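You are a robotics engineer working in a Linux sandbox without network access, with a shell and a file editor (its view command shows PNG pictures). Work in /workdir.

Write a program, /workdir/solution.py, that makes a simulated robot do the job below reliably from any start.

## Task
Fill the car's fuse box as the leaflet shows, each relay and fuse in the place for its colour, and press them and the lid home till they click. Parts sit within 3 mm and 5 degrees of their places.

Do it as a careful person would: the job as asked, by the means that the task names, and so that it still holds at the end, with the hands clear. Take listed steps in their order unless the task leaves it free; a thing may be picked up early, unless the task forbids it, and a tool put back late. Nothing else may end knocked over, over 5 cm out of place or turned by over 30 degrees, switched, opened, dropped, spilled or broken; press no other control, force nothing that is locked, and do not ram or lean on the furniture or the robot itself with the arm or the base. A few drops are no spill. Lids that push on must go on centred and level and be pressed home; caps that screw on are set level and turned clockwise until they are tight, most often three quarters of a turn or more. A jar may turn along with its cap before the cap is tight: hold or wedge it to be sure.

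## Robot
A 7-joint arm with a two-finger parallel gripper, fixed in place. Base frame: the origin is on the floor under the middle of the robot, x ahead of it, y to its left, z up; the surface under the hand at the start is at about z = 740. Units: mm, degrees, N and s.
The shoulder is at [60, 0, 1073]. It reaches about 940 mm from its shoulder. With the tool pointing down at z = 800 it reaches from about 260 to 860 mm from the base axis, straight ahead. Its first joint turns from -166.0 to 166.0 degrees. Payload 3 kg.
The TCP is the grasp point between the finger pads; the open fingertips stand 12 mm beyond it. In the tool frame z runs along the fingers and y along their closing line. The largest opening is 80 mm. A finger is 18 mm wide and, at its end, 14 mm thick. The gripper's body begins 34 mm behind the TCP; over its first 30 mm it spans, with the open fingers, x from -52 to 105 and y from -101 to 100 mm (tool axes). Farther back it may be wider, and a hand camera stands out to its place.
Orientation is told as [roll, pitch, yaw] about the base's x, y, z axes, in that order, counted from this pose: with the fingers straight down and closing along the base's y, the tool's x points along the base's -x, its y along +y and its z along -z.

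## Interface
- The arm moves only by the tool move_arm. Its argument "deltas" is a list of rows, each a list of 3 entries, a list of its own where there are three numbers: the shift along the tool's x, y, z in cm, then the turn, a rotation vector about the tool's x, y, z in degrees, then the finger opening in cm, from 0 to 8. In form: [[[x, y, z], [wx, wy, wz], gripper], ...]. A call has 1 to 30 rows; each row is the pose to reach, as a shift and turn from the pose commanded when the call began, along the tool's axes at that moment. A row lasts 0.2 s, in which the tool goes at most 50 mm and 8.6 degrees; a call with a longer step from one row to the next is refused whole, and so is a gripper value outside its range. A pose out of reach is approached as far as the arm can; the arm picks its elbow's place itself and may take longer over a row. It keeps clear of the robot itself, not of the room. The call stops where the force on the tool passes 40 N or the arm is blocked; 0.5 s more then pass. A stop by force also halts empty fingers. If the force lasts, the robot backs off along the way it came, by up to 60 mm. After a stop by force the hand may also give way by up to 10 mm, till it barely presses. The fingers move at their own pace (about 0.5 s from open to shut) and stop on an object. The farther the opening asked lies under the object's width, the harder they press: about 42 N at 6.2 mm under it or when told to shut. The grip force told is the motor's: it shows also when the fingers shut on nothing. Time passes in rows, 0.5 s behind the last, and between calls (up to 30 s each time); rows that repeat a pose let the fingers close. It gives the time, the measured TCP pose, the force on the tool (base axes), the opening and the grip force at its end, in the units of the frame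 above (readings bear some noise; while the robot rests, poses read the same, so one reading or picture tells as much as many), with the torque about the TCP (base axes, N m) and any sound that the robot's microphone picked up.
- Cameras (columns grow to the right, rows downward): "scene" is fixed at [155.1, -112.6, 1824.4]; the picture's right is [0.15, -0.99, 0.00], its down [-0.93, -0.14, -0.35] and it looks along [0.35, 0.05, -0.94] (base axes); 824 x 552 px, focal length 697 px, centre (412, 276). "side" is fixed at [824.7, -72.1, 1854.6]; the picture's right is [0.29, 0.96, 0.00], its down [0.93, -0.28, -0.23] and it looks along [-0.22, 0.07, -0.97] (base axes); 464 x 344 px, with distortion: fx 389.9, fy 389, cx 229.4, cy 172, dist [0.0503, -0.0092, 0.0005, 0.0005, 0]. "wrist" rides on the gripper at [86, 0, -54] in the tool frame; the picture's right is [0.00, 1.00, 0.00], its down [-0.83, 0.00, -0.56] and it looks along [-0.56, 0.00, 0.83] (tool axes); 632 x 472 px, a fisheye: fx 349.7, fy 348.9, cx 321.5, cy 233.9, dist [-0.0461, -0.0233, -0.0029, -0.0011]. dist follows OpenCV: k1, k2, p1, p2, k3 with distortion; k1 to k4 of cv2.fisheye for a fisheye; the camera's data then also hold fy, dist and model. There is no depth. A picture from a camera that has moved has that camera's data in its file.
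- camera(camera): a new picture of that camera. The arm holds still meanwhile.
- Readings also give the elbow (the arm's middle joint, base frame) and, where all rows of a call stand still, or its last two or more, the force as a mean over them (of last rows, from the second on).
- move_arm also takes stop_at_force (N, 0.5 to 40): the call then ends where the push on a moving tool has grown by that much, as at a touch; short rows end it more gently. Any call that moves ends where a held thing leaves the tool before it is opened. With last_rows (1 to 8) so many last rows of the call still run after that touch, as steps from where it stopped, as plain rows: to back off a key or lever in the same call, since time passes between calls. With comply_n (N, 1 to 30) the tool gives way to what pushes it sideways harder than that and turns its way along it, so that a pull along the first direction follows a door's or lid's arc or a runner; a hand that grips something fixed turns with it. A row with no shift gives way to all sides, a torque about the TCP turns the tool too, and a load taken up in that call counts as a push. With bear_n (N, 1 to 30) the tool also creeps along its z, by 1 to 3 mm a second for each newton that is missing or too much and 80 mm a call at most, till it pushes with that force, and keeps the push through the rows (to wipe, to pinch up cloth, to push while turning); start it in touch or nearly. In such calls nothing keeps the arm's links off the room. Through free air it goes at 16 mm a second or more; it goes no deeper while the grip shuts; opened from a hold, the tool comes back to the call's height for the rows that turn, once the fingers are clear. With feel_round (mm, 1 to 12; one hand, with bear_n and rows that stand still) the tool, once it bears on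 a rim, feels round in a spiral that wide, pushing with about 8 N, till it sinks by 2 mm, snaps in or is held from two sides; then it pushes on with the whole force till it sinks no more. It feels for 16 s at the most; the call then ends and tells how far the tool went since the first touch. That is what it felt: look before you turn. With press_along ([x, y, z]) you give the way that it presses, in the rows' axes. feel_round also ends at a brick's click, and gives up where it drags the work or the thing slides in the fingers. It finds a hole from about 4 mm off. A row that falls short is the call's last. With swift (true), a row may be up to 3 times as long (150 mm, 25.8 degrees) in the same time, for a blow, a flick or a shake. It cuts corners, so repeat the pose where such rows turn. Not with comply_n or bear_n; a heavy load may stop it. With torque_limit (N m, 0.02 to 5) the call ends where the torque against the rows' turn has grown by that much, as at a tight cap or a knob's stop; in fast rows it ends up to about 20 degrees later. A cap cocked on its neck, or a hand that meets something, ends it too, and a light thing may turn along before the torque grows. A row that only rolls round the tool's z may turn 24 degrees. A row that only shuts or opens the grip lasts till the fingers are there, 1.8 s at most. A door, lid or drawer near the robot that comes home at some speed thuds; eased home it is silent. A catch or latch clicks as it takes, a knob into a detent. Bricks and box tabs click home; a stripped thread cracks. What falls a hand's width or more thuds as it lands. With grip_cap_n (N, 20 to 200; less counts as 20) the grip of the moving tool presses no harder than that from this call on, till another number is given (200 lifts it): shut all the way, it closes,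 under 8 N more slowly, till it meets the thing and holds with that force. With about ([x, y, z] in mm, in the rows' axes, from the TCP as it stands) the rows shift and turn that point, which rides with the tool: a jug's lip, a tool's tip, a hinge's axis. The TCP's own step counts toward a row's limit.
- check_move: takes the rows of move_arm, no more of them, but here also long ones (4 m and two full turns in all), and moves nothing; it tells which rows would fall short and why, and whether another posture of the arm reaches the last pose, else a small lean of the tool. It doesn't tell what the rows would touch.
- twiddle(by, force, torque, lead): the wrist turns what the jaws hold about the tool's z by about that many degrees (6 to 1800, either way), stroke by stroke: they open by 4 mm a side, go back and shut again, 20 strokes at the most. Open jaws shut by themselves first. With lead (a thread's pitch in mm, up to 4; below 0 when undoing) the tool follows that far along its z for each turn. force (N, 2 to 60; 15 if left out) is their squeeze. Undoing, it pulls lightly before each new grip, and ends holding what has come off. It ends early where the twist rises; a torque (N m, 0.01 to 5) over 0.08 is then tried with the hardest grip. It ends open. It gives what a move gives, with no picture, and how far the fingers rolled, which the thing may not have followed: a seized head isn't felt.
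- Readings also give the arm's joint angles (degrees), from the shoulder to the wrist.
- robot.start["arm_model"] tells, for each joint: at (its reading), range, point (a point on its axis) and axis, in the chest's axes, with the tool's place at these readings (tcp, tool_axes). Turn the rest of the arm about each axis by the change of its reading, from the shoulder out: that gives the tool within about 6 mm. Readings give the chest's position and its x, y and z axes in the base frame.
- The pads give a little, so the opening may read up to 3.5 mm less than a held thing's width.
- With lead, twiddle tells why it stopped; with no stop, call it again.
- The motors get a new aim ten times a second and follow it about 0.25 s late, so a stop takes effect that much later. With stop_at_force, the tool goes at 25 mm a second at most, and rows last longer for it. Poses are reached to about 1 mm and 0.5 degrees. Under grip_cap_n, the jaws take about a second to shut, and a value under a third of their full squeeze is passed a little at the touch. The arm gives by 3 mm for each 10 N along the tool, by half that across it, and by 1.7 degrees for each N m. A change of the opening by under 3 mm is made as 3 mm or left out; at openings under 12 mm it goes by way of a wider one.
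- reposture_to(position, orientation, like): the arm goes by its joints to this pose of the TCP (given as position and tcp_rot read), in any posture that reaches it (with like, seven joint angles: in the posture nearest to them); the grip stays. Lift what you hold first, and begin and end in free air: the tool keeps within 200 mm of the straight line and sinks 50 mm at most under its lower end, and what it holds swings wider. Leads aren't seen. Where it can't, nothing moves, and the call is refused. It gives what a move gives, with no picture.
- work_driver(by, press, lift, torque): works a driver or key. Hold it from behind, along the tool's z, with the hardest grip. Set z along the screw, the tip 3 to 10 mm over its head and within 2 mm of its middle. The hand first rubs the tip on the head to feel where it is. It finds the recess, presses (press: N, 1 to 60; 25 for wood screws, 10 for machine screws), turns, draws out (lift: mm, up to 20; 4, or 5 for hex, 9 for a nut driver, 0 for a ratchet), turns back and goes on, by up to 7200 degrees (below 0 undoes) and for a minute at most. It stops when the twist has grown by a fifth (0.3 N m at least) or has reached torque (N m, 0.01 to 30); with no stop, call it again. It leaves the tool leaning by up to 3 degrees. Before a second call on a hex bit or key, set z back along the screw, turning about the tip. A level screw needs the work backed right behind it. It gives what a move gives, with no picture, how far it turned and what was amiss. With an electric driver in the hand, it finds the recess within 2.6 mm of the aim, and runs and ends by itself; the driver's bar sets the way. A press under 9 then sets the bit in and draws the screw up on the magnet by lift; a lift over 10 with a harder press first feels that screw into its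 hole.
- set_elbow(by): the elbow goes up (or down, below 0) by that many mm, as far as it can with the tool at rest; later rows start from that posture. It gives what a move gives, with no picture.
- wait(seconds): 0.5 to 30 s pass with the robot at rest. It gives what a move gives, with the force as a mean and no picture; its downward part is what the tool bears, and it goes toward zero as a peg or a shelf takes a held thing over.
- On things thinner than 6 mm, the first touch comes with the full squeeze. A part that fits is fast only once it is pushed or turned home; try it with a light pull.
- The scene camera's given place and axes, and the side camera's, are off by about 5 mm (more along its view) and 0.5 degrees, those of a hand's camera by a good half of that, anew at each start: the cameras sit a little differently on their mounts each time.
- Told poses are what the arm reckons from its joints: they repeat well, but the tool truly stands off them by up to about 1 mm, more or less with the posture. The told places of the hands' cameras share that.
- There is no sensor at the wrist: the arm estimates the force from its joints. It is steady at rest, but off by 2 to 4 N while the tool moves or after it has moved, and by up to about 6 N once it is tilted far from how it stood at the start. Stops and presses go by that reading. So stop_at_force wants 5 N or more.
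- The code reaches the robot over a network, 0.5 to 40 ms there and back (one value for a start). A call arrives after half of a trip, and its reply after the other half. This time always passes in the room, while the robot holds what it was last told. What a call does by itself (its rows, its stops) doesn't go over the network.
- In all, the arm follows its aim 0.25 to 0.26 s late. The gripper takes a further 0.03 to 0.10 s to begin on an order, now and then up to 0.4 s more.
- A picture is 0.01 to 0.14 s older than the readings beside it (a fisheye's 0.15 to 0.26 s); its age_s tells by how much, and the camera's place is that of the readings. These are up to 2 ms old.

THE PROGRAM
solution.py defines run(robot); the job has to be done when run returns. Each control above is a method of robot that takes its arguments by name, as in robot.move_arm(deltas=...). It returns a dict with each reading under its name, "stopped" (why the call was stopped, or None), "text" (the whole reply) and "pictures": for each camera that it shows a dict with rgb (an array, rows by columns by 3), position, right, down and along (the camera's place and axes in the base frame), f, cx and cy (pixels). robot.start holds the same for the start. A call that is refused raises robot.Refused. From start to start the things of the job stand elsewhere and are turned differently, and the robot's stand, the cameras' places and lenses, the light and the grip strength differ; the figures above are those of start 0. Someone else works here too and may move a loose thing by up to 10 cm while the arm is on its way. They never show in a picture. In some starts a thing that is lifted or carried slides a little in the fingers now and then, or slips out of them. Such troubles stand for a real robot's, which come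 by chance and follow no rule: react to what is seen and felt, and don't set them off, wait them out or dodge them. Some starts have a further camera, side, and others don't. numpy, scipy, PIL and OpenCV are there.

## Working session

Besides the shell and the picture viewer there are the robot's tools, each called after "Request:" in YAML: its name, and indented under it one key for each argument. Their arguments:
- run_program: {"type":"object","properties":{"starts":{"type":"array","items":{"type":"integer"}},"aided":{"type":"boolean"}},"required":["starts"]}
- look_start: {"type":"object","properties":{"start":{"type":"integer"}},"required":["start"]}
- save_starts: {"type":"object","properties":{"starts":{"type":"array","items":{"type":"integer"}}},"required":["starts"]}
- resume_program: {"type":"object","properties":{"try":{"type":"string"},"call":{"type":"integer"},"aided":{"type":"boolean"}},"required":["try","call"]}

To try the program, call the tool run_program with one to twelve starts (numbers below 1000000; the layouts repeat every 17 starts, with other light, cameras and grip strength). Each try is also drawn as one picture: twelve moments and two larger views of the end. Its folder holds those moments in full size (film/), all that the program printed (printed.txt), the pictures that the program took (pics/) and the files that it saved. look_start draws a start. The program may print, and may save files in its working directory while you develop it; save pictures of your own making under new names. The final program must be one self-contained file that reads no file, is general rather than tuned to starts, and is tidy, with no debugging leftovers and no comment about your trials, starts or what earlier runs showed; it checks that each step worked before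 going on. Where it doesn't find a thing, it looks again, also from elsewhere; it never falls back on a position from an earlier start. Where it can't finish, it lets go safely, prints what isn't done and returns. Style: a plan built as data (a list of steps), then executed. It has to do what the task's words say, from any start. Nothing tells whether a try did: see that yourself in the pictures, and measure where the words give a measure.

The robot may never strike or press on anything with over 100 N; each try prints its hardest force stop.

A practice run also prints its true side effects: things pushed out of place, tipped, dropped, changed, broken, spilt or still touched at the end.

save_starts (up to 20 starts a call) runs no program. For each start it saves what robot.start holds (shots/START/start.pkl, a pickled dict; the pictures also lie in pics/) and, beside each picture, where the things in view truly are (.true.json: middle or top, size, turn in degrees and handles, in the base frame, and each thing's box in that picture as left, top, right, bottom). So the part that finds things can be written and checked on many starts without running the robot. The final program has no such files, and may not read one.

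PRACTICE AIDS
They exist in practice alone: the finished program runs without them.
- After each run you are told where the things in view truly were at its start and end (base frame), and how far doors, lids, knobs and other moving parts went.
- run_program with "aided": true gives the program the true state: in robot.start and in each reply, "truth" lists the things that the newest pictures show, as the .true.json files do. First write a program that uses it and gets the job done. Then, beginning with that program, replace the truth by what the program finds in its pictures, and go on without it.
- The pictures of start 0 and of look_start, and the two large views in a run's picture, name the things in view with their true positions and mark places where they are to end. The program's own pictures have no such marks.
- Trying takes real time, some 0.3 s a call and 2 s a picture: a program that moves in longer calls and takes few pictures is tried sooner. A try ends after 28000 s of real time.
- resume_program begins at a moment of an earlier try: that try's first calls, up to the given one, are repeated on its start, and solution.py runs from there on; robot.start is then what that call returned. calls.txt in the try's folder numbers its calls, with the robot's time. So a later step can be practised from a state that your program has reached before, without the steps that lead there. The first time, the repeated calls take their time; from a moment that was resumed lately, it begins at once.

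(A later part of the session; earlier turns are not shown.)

View /workdir/v/a.png

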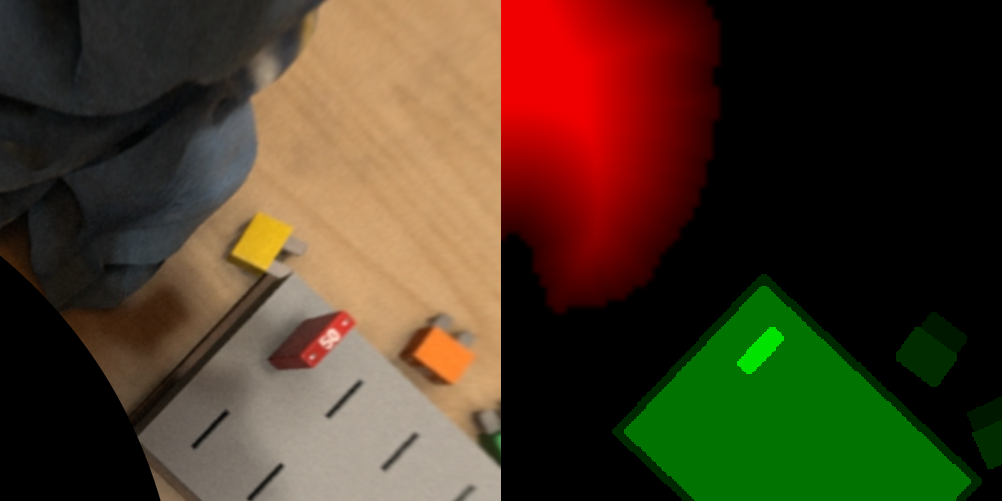

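```bash
cd /workdir; ls; wc -l src/*.py; cat src/00_head.py src/10_geometry.py src/20_arm.py
```

```text
data
dev
pics
runs
shots
solution.py
src
start0
v
    9 src/00_head.py
  129 src/10_geometry.py
  135 src/20_arm.py
   79 src/30_camera.py
  140 src/40_fit.py
  118 src/45_things.py
  197 src/50_parts.py
  191 src/55_survey.py
  102 src/60_space.py
  291 src/65_plans.py
  256 src/70_scene.py
  353 src/80_job.py
 2000 total
"""Fill a car's fuse box as its leaflet shows and close it with the lid."""
from copy import copy
from dataclasses import dataclass, field, replace
from itertools import combinations, product

import cv2
import numpy as np
from scipy import fft, ndimage, optimize
from scipy.spatial.transform import Rotation
# ---------------------------------------------------------------- geometry

TABLE = 740.0
SHOULDER = np.array([60.0, 0.0, 1073.0])
UP = np.array([0.0, 0.0, 1.0])
FINGERS_DOWN = np.diag([-1.0, 1.0, -1.0])


def turn(axis, degrees):
    """Rotation matrix (or a stack of them) about a base axis: 'x', 'y' or 'z'."""
    angle = np.radians(degrees)
    i, j, k = {"x": (1, 2, 0), "y": (2, 0, 1), "z": (0, 1, 2)}[axis]
    matrix = np.zeros(np.shape(angle) + (3, 3))
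    matrix[..., i, i] = matrix[..., j, j] = np.cos(angle)
    matrix[..., j, i] = np.sin(angle)
    matrix[..., i, j] = -np.sin(angle)
    matrix[..., k, k] = 1.0
    return matrix


def spin(vector):
    """Rotation matrix of a rotation vector in degrees."""
    return Rotation.from_rotvec(vector, degrees=True).as_matrix()


def turn_between(first, second):
    """Rotation vector in degrees from one orientation to another, in the axes of the first."""
    return Rotation.from_matrix(first.T @ second).as_rotvec(degrees=True)


def norm(vector):
    return np.linalg.norm(vector, axis=-1)


def unit(vector):
    return vector / np.maximum(norm(vector), 1e-9)[..., None]


def dot(a, b):
    return np.sum(a * b, axis=-1)


def heading(vector):
    return np.degrees(np.arctan2(vector[..., 1], vector[..., 0]))


def level(degrees):
    """The level unit vector with this heading."""
    return turn("z", degrees)[..., 0]


def wrap(degrees, middle=0.0):
    return (degrees - middle + 180.0) % 360.0 - 180.0 + middle


def azimuth(point):
    return heading(point - SHOULDER)


def reach(point):
    return norm((point - SHOULDER)[..., :2])


@dataclass(frozen=True)
class Pose:
    """A place and an orientation; both may be stacks."""
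    p: np.ndarray
    R: np.ndarray

    def __matmul__(self, other):
        return Pose(self.p + (self.R @ other.p[..., None])[..., 0], self.R @ other.R)

    def __getitem__(self, index):
        return Pose(self.p[index], self.R[index])

    def inverse(self):
        back = np.swapaxes(self.R, -1, -2)
        return Pose(-(back @ self.p[..., None])[..., 0], back)

    def apply(self, points):
        points = np.asarray(points, float)
        return points @ np.swapaxes(self.R, -1, -2) + (self.p if self.p.ndim == 1 else self.p[..., None, :])

    def shifted(self, shift):
        return Pose(self.p + shift, self.R)

    def backed(self, distance):
        return Pose(self.p - distance * self.R[..., 2], self.R)

    @property
    def yaw(self):
        return heading(self.R[..., 0])


def stack(poses):
    return Pose(np.array([pose.p for pose in poses]), np.array([pose.R for pose in poses]))


def flat_pose(x, y, yaw, z=TABLE):
    return Pose(np.array([x, y, z], float), turn("z", yaw))


def hand_turn(yaw, pitch=0.0, roll=0.0):
    """Tool orientation; a positive pitch lifts the camera's side of the hand."""
    return turn("z", yaw) @ turn("x", roll) @ turn("y", pitch) @ FINGERS_DOWN


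def hand_angles(R):
    """Yaw, pitch and roll that hand_turn makes this orientation of."""
    yaw, roll, pitch = Rotation.from_matrix(R @ FINGERS_DOWN).as_euler("ZXY", degrees=True).T
    return yaw, pitch, roll


def corners(low, high):
    return np.array(list(product(*zip(low, high))), float)


def entry(origins, rays, low, high):
    """How far along each ray it enters an upright block; infinite where it misses."""
    inverse = 1 / np.where(np.abs(rays) < 1e-9, 1e-9, rays)
    first, second = (low - origins) * inverse, (high - origins) * inverse
    near, far = np.minimum(first, second).max(axis=-1), np.maximum(first, second).min(axis=-1)
    return np.where((near < far) & (far > 0), near, np.inf)


def block(size, x=0.0, y=0.0, z=0.0):
    """Low and high corner of a block whose underside has its middle at x, y, z."""
    half = np.array([size[0] / 2, size[1] / 2, 0.0])
    return np.array([x, y, z]) - half, np.array([x, y, z + size[2]]) + half
# ---------------------------------------------------------------- the arm

UPPER_ARM, FOREARM, ELBOW_OFFSET, WRIST_OFFSET, HAND_LENGTH = 316.0, 384.0, 82.5, 88.0, 207.4


class Setback(Exception):
    """A step went otherwise than planned; it may be tried again after a new look."""


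class Moved(Setback):
    """The table is no longer as it was seen."""


def log(*items):
    print(*[round(float(x), 2) if isinstance(x, (float, np.floating)) else x for x in items], file=LOG, flush=True)


LOG = open("log.txt", "a")
np.set_printoptions(precision=2, suppress=True, linewidth=200, legacy="1.25")


def posture(pose):
    """Elbow-up posture for tool poses: wrist place, spare stretch, wrist bend and last joint."""
    upper, fore = np.hypot(UPPER_ARM, ELBOW_OFFSET), np.hypot(FOREARM, ELBOW_OFFSET)
    along = pose.R[..., 2]
    flange = pose.p - HAND_LENGTH * along
    forearm = level(azimuth(flange))
    for _ in range(6):
        offset = unit(forearm - dot(forearm, along)[..., None] * along)
        wrist = flange - WRIST_OFFSET * offset
        span = norm(wrist - SHOULDER)
        cosine = np.clip((span ** 2 + fore ** 2 - upper ** 2) / (2 * span * fore), -1, 1)
        slope = (np.arcsin((wrist[..., 2] - SHOULDER[2]) / span) - np.arccos(cosine)
                 - np.arctan2(ELBOW_OFFSET, FOREARM))
        forearm = np.cos(slope)[..., None] * level(azimuth(wrist)) + np.sin(slope)[..., None] * UP
    bend = np.degrees(np.arccos(np.clip(dot(forearm, along), -1, 1)))
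    last = np.degrees(np.arctan2(dot(offset, pose.R[..., 1]), -dot(offset, pose.R[..., 0])))
    return wrist, upper + fore - span, bend, wrap(last, -45.0)


def reachable(pose, spare=6.0):
    _, slack, bend, last = posture(pose)
    return (slack > spare) & (slack < 470) & (bend > 12) & (bend < 165) & (last > -200) & (last < 110)


def within_reach(poses):
    """The poses, drawn toward the robot as far as need be."""
    return poses.shifted(-1.1 * np.maximum(0, 4 - posture(poses)[1])[..., None] * level(azimuth(poses.p)))


def sweep(start, goal):
    """Poses of a swing round the robot, both ends included, that stays within the last joint's range."""
    def coordinates(pose):
        yaw, pitch, roll = hand_angles(pose.R)
        bearing = azimuth(pose.p)
        return np.array([reach(pose.p), bearing, pose.p[2], wrap(yaw, bearing + 45), pitch, roll])

    first, last = coordinates(start), coordinates(goal)
    change = last - first
    length = norm(np.array([change[0], np.radians(change[1]) * max(first[0], last[0]), change[2]]))
    count = int(max(1, np.ceil(length / 34), np.ceil((norm(change[3:]) + abs(change[5]) / 2) / 7.5)))
    r, bearing, z, yaw, pitch, roll = (first + np.outer(np.arange(count + 1) / count, change)).T
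    places = SHOULDER + r[:, None] * level(bearing)
    places[:, 2] = z
    return Pose(places, hand_turn(yaw, pitch, roll))


def straight(start, goal, step=30.0):
    """Poses along the straight way from the start to the goal."""
    rotation = turn_between(start.R, goal.R)
    count = int(max(1, np.ceil(norm(goal.p - start.p) / step), np.ceil(norm(rotation) / 7.5)))
    return [Pose(start.p + (goal.p - start.p) * k, start.R @ spin(rotation * k))
            for k in np.arange(1, count + 1) / count]


class Arm:
    """Moves the tool and keeps track of the pose that was commanded."""

    def __init__(self, robot):
        self.robot = robot
        self.reading = robot.start
        self.aim = self.pose
        self.opening = 80.0
        self.sounds = []

    @property
    def pose(self):
        told = Rotation.from_euler("xyz", self.reading["tcp_rot"], degrees=True).as_matrix()
        return Pose(np.array(self.reading["position"], float), told @ FINGERS_DOWN)

    @property
    def force(self):
        return np.array(self.reading["wrist_force"], float)

    @property
    def width(self):
        return float(self.reading["grip_width"])

    def _rows(self, poses):
        return [[(self.aim.R.T @ (pose.p - self.aim.p) / 10).tolist(),
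                 turn_between(self.aim.R, pose.R).tolist(), self.opening / 10] for pose in poses]

    def follow(self, poses, **options):
        """Run through the poses, one to a row; False if the robot stopped on the way."""
        while poses:
            count = 1
            while (count < min(30, len(poses))
                   and norm(turn_between(self.aim.R, poses[count].R)) < 165):
                count += 1
            batch, poses = poses[:count], poses[count:]
            self.reading = self.robot.move_arm(deltas=self._rows(batch), **options)
            if self.reading.get("heard"):
                self.sounds.append(str(self.reading["heard"]))
            if self.reading["stopped"] or any(key.startswith("out of reach") for key in self.reading):
                self.aim = self.pose
                return False
            self.aim = batch[-1]
        return True

    def line(self, goal, step=30.0, **options):
        return self.follow(straight(self.aim, goal, step), **options)

    def settle(self, goal, tolerance=0.25):
        """Bring the measured pose onto the goal, which the arm alone misses by a millimetre."""
        for _ in range(5):
            miss, askew = goal.p - self.pose.p, turn_between(self.pose.R, goal.R)
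            if norm(miss[:2]) < tolerance and abs(miss[2]) < 2 * tolerance and norm(askew) < 0.5:
                break
            if not self.line(Pose(self.aim.p + 0.8 * miss, self.aim.R @ spin(0.7 * askew))):
                return False
        return True

    def grip(self, opening, force=200.0):
        self.opening = float(np.clip(opening, 0, 80))
        self.follow([self.aim] * (2 if force > 100 else 8), grip_cap_n=force)
```

```bash
cd /workdir; cat src/30_camera.py src/40_fit.py src/45_things.py
```

```text
# ---------------------------------------------------------------- pictures

CAMERA_ON_HAND = np.array([86.0, 0.0, -54.0])


def hand_blocks(opening):
    """The fingers and the gripper's body as blocks in the tool frame."""
    fingers = [block((width, thickness, length), y=side * (opening / 2 + inset + thickness / 2), z=z)
               for side in (-1, 1)
               for width, thickness, length, inset, z in ((18, 14, 17, 0, -5), (20, 20, 13, 0, -18),
                                                          (21, 25, 16, 1.5, -34))]
    return fingers + [block((64, 202, 70), z=-104)]


class View:
    """A picture with its camera model."""

    def __init__(self, picture, hand=None, opening=80.0):
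        self.rgb = np.ascontiguousarray(picture["rgb"])
        self.told = Pose(np.array(picture["position"], float),
                         np.array([picture["right"], picture["down"], picture["along"]], float).T)
        self.camera = self.told
        self.focal = np.array([picture["f"], picture.get("fy", picture["f"])])
        self.centre = np.array([picture["cx"], picture["cy"]])
        self.fisheye = picture["dist"] if picture.get("model") == "fisheye" else None
        self.hand = hand
        self.opening = opening
        self.smooth = cv2.GaussianBlur(self.rgb.astype(np.float32), (0, 0), 0.7)
        self.clear = self._clear_pixels()

    def _clear_pixels(self):
        """Pixels that show the room rather than the hand or the rim of the lens."""
        height, width = self.rgb.shape[:2]
        clear = np.ones((height // 4, width // 4), np.uint8)
        if self.hand is not None:
            rays = self.ray(np.dstack(np.meshgrid(np.arange(width // 4), np.arange(height // 4))) * 4 + 1.5)
            clear[rays @ self.camera.R[:, 2] < 0.56] = 0
            eye = self.hand.inverse().apply(self.camera.p)
            for low, high in hand_blocks(self.opening):
                clear[np.isfinite(entry(eye, rays @ self.hand.R, low - 3, high + 3))] = 0
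        clear[[0, -1]] = clear[:, [0, -1]] = 0
        return cv2.resize(clear, (width, height), interpolation=cv2.INTER_NEAREST)

    def project(self, points, camera=None):
        camera = camera or self.camera
        q = (points - camera.p) @ camera.R
        radius = np.hypot(q[..., 0], q[..., 1]) + 1e-9
        if self.fisheye is None:
            scale = 1 / np.maximum(q[..., 2], 1e-3)
        else:
            angle = np.minimum(np.arctan2(radius, q[..., 2]), 1.35)
            k, square = self.fisheye, angle * angle
            scale = angle * (1 + square * (k[0] + square * (k[1] + square * (k[2] + square * k[3])))) / radius
        return q[..., :2] * scale[..., None] * self.focal + self.centre

    def ray(self, pixels):
        """Unit directions in the base frame that these pixels look along."""
        q = (np.asarray(pixels, float) - self.centre) / self.focal
        radius = norm(q) + 1e-9
        if self.fisheye is None:
            angle = np.arctan(radius)
        else:
            angles = np.linspace(0, 1.35, 400)
            angle = np.interp(radius, angles * np.polyval(np.append(self.fisheye[::-1], 1), angles ** 2), angles)
        across = q * (np.sin(angle) / radius)[..., None]
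        return np.concatenate([across, np.cos(angle)[..., None]], axis=-1) @ self.camera.R.T

    def on_level(self, pixels, z):
        ray = self.ray(pixels)
        return self.camera.p + ray * ((z - self.camera.p[2]) / np.minimum(ray[..., 2], -1e-3))[..., None]


def sample(image, pixels):
    """Values of an image at fractional pixels of any shape; zero outside it."""
    flat = pixels.reshape(-1, 2).astype(np.float32)
    width = min(len(flat), 4096)
    padded = np.resize(flat, (-(-len(flat) // width), width, 2))
    values = cv2.remap(image, padded, None, cv2.INTER_LINEAR)
    return values.reshape((-1,) + image.shape[2:])[:len(flat)].reshape(pixels.shape[:-1] + image.shape[2:])
# ---------------------------------------------------------------- fitting shapes to edges

class Shape:
    """A rigid thing as blocks and flat markings, with points along its edges."""

    def __init__(self, blocks, marks=(), step=4.0, opaque=None, holes=()):
        self.blocks = blocks
        self.holes = np.array(holes, float).reshape(-1, 3)
        self.opaque = blocks if opaque is None else opaque
        edges = []
        for owner, (low, high) in enumerate(list(blocks) + list(marks)):
            flat = high[2] == low[2]
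            for axis in range(2 if flat else 3):
                a, b = [k for k in range(3) if k != axis]
                for side_a, side_b in product((-1, 1), (1,) if flat else (-1, 1)):
                    length = high[axis] - low[axis]
                    count = int(round((length - 2) / step)) if length > 3.5 else 0
                    for along in (np.arange(count) + 0.5) / max(count, 1) * (length - 2) + 1:
                        point = np.empty(3)
                        point[axis] = low[axis] + along
                        point[a], point[b] = (high if side_a > 0 else low)[a], (high if side_b > 0 else low)[b]
                        faces = np.eye(3)[[a, b]] * [[side_a], [side_b]]
                        edges.append((point, np.eye(3)[axis], faces[[1, 1]] if flat else faces, owner))
        self.points, self.tangents, self.faces, self.owner = (np.array(column) for column in zip(*edges))

    def visible(self, eye):
        """Which edge points an eye at this place in the shape's own frame sees."""
        rays = eye - self.points
        facing = np.einsum("nfk,nk->nf", self.faces, unit(rays))
        seen = facing.max(axis=1) > 0.05
        for low, high in self.opaque:
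            seen &= ~np.isfinite(entry(self.points, rays, low + 0.2, high - 0.2))
        return seen


def find_edges(view, pixels, normals, span):
    """Offset along each normal to the best edge within span pixels, and how clear that edge is."""
    offsets = np.arange(-span - 1, span + 1.01, 0.5)
    sideways = normals[:, ::-1] * [1, -1]
    spots = (pixels[:, None, None] + offsets[:, None, None] * normals[:, None, None]
             + np.array([-1.5, 0, 1.5])[:, None] * sideways[:, None, None])
    profile = sample(view.smooth, spots).mean(axis=2)
    slope = norm(profile[:, 2:] - profile[:, :-2])
    contrast = slope / (norm(profile[:, 1:-1]) + 60)
    before, middle, after, offsets = slope[:, :-2], slope[:, 1:-1], slope[:, 2:], offsets[2:-2]
    clarity = (1 - np.exp(-contrast[:, 1:-1] / 0.04)) * ((middle >= before) & (middle > after))
    best = np.argmax(clarity * np.exp(-0.5 * (offsets / (0.7 * span)) ** 2), axis=1)
    pick = np.arange(len(pixels)), best
    shift = (after - before)[pick] / (4 * np.maximum((2 * middle - before - after)[pick], 1e-3))
    return offsets[best] + np.clip(shift, -0.25, 0.25), clarity[pick]


@dataclass
class Match:
    """Edge points of a shape paired with the edges found for them in one picture."""
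    view: View
    index: np.ndarray
    points: np.ndarray
    targets: np.ndarray
    normals: np.ndarray
    clarity: np.ndarray
    scale: np.ndarray

    def misses(self, pose, camera=None):
        return dot(self.view.project(pose.apply(self.points), camera) - self.targets, self.normals)


def match_edges(shape, pose, view, span, obstacles=()):
    """Pair the visible edge points with edges of the picture up to span millimetres away."""
    index = np.flatnonzero(shape.visible(pose.inverse().apply(view.camera.p)))
    points = pose.apply(shape.points[index])
    pixels = view.project(points)
    along = view.project(points + shape.tangents[index] @ pose.R.T) - pixels
    scale = view.focal[0] / norm(points - view.camera.p)
    keep = (sample(view.clear, pixels) > 0) & (norm(along) > 0.35 * scale) if len(index) else index
    for thing in obstacles:
        keep &= ~thing.hides(points, view.camera.p)
    if np.sum(keep) < 4:
        return None
    index, pixels, scale, normals = index[keep], pixels[keep], scale[keep], unit(along[keep][:, ::-1] * [1, -1])
    offsets, clarity = find_edges(view, pixels, normals, np.ceil(max(2.0, span * np.median(scale))))
    return Match(view, index, shape.points[index], pixels + offsets[:, None] * normals, normals, clarity, scale)


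def nudged(pose, change):
    return Pose(pose.p + change[:3], spin(change[3:6]) @ pose.R)


def solve(misses, weights, freedom, softness, rounds=4):
    """Robust least squares for a change whose entries are expected to be of the size of freedom."""
    free = np.flatnonzero(freedom)
    change, base = np.zeros(len(freedom)), misses(np.zeros(len(freedom)))
    jacobian = np.stack([(misses(0.05 * np.eye(len(freedom))[k]) - base) / 0.05 for k in free], axis=1)
    for _ in range(rounds):
        rest = base + jacobian @ change[free]
        weighted = jacobian.T * (weights / (1 + (rest / softness) ** 2) ** 2)
        change[free] = -np.linalg.solve(weighted @ jacobian + np.diag(freedom[free] ** -2.0), weighted @ base)
    return change


ON_TABLE = np.array([3.0, 3.0, 0, 0, 0, 2.0])
ANYHOW = np.array([2.0, 2.0, 2.0, 5.0, 5.0, 5.0])


def fit_shape(shape, pose, views, freedom, spans=(5, 3, 2, 1.2), obstacles=()):
    """Refine a pose on the edges in some views; also gives the share of edges that were found."""
    quality = 0.0
    for span in spans:
        matches = [m for m in (match_edges(shape, pose, view, span, obstacles) for view in views) if m]
        if not matches:
            return pose, 0.0
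        clarity = np.concatenate([m.clarity for m in matches])
        softness = np.concatenate([np.maximum(0.9, 0.7 * span * m.scale) for m in matches])
        pose = nudged(pose, solve(lambda c: np.concatenate([m.misses(nudged(pose, c)) for m in matches]),
                                  clarity, freedom, softness))
        rest = np.concatenate([m.misses(pose) / np.maximum(0.7, 0.5 * m.scale) for m in matches])
        quality = np.sum(clarity * np.exp(-0.5 * rest ** 2)) / (len(rest) + 10)
    return pose, quality


def fit_mount(things, views, mount, spans=(7, 5, 3.5, 2.5, 1.8, 1.2)):
    """How the hand camera sits off its told place, from things that stand on the table."""
    freedom = np.concatenate([[1, 1, 1, 0.2, 0.2, 0.2]] + [ON_TABLE] * len(things))
    for span in spans:
        matches = [(k, m) for k, thing in enumerate(things) for view in views
                   if (m := match_edges(thing.shape, thing.pose, view, span))]

        def misses(change):
            trial = nudged(mount, change)
            poses = [nudged(thing.pose, change[6 * k + 6:]) for k, thing in enumerate(things)]
            return np.concatenate([m.misses(poses[k], m.view.told @ trial) for k, m in matches])

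        best = solve(misses, np.concatenate([m.clarity for _, m in matches]), freedom,
                     np.concatenate([np.maximum(0.9, 0.7 * span * m.scale) for _, m in matches]))
        mount = nudged(mount, best)
        for k, thing in enumerate(things):
            thing.pose = nudged(thing.pose, best[6 * k + 6:])
        for view in views:
            view.camera = view.told @ mount
    return mount
# ---------------------------------------------------------------- the things of the job

BOX_TOP = TABLE + 50
RELAY_POCKETS = [(34.0 * k, 32.0) for k in np.arange(5) - 2]
FUSE_POCKETS = [(21.0 * k, -24.0) for k in np.arange(8) - 3.5]
RELAY_SLOTS = [(50.0 * k, -75.0) for k in range(-2, 3)]
FUSE_SLOTS = list(product((-60.0, -20.0, 20.0, 60.0), (-30.0, 30.0)))

BOX = Shape([block((185, 110, 20), z=30), block((197, 122, 13), z=17), block((250, 165, 17)),
             block((241, 28, 4), z=17)],
            [block((21.6, 29.6, 0), x, y, 50) for x, y in RELAY_POCKETS]
            + [block((10.5, 30.5, 0), x, y, 50) for x, y in FUSE_POCKETS], step=5,
            holes=[(x, y, 34) for x, y in RELAY_POCKETS] + [(x, y, 32.3) for x, y in FUSE_POCKETS])
FUSE_STAND = Shape([block((170, 120, 15), z=8), block((180, 130, 8))], step=5,
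                   holes=[(x, y, 10.3) for x, y in FUSE_SLOTS])
RELAY_STAND = Shape([block((236, 44, 13), y=-75, z=8), block((245, 210, 8))],
                    [block((10.8, 22.4, 0), x, y, 21) for x, y in RELAY_SLOTS], step=5,
                    holes=[(x, y, 10) for x, y in RELAY_SLOTS])
LID_HEIGHT = 47.5
HANDLE = block((59.5, 13.7, 17), z=LID_HEIGHT)
LID = Shape([HANDLE, block((191, 117, LID_HEIGHT))], opaque=[HANDLE])
FIXTURES = [("box", BOX, 0.4), ("fuse stand", FUSE_STAND, 0.4), ("relay stand", RELAY_STAND, 0.3)]


class Item:
    """Anything with a shape and a pose."""

    def hides(self, points, eye):
        back = self.pose.inverse()
        points, hidden = back.apply(points), False
        for low, high in self.shape.opaque:
            hidden |= entry(points, back.apply(eye) - points, low + 0.7, high - 0.7) < 1
        return hidden


@dataclass(eq=False)
class Thing(Item):
    name: str
    shape: Shape
    pose: Pose

    @property
    def blocks(self):
        return self.shape.blocks


class Kind:
    """A fuse or a relay. Its frame lies in the body's middle: x across, y along, z toward the head."""

    def __init__(self, name, body, pins, pin_size, seat):
        self.name = name
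        self.half = np.array(body) / 2
        self.tip = self.half[2] + pin_size[2]
        self.seat = seat + self.tip
        pin_blocks = [block(pin_size, x, y, -self.tip) for x, y in pins]
        self.look = self.half - [0.35, 0.18, 0.18]
        self.shape = Shape([(-self.look, self.look)] + pin_blocks, step=2.2, opaque=[(-self.look, self.look)])
        self.prongs = np.min([low for low, _ in pin_blocks], 0), np.max([high for _, high in pin_blocks], 0)
        self.corners = np.vstack([corners(-self.half, self.half), corners(*self.prongs)])
        self.pins = [((x, y + side * pin_size[1] / 2, -self.half[2] - pin_size[2] * share), 2, pin_size[2] / 3)
                     for x, y in pins for side in (-1, 1) for share in (0.25, 0.5, 0.75)]
        self.pins += [((x, y, -self.tip), 1, pin_size[1]) for x, y in pins]


FUSE = Kind("fuse", (8.9, 29, 21.7), [(0, -8.2), (0, 8.2)], (0.4, 8.2, 12.7), seat=772.3)
RELAY = Kind("relay", (20, 28, 26), list(product((-3.8, 3.8), (-7.9, 7.9))), (0.4, 5, 11), seat=774)


@dataclass(eq=False)
class Part(Item):
    kind: Kind
    colour: str
    pose: Pose = None
    score: float = 0.0
    drags: int = 0

    @property
    def name(self):
        return f"{self.colour} {self.kind.name}"

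    @property
    def shape(self):
        return self.kind.shape

    @property
    def blocks(self):
        return [(-self.kind.half, self.kind.half), self.kind.prongs]


# Each colour as a stretch in the plane of log(red / green) and log(blue / green), both taken
# relative to the table's wood, with the range of its log brightness.
COLOURS = {
    "blue": ((-0.27, 0.57), (-0.8, 0.9), 0.13, (-1.3, 1.0)),
    "green": ((-0.42, -0.03), (-1.05, -0.5), 0.16, (-1.8, 1.0)),
    "yellow": ((0.03, -0.55), (0.1, -1.7), 0.13, (-1.5, 1.0)),
    "orange": ((0.4, -0.4), (0.58, -1.5), 0.11, (-1.0, 1.0)),
    "red": ((0.6, 0.1), (1.4, -0.05), 0.18, (-1.5, 1.0)),
    "white": ((-0.1, 0.24), (-0.02, 0.16), 0.07, (0.0, 1.0)),
    "black": ((-0.12, 0.26), (0.1, -0.02), 0.1, (-3.0, -0.55)),
}


def tones(rgb, wood, span):
    """Chroma and log brightness of a picture, relative to the table's wood within span pixels."""
    logs = np.log(rgb / wood + 0.03).astype(np.float32)
    chroma, brightness = logs[..., [0, 2]] - logs[..., 1:2], logs.mean(axis=-1)
    wooden = np.exp(2 * np.minimum(brightness, 0.3) - 0.5 * dot(chroma, chroma) / 0.12 ** 2)
    light = cv2.blur(wooden * brightness, (span, span)) / (cv2.blur(wooden, (span, span)) + 0.01)
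    return chroma, brightness - light


def likeness(tone, colour):
    """From 0 to 1: how much these tones look like the colour."""
    (chroma, brightness), (start, end, width, (darkest, brightest)) = tone, COLOURS[colour]
    stretch, offset = np.subtract(end, start, dtype=np.float32), chroma - np.float32(start)
    rest = offset - np.clip(offset @ stretch / (stretch @ stretch), 0, 1)[..., None] * stretch
    excess = np.maximum(0, np.maximum(darkest - brightness, brightness - brightest))
    return np.exp(-0.5 * (dot(rest, rest) / width ** 2 + (excess / 0.15) ** 2))
```

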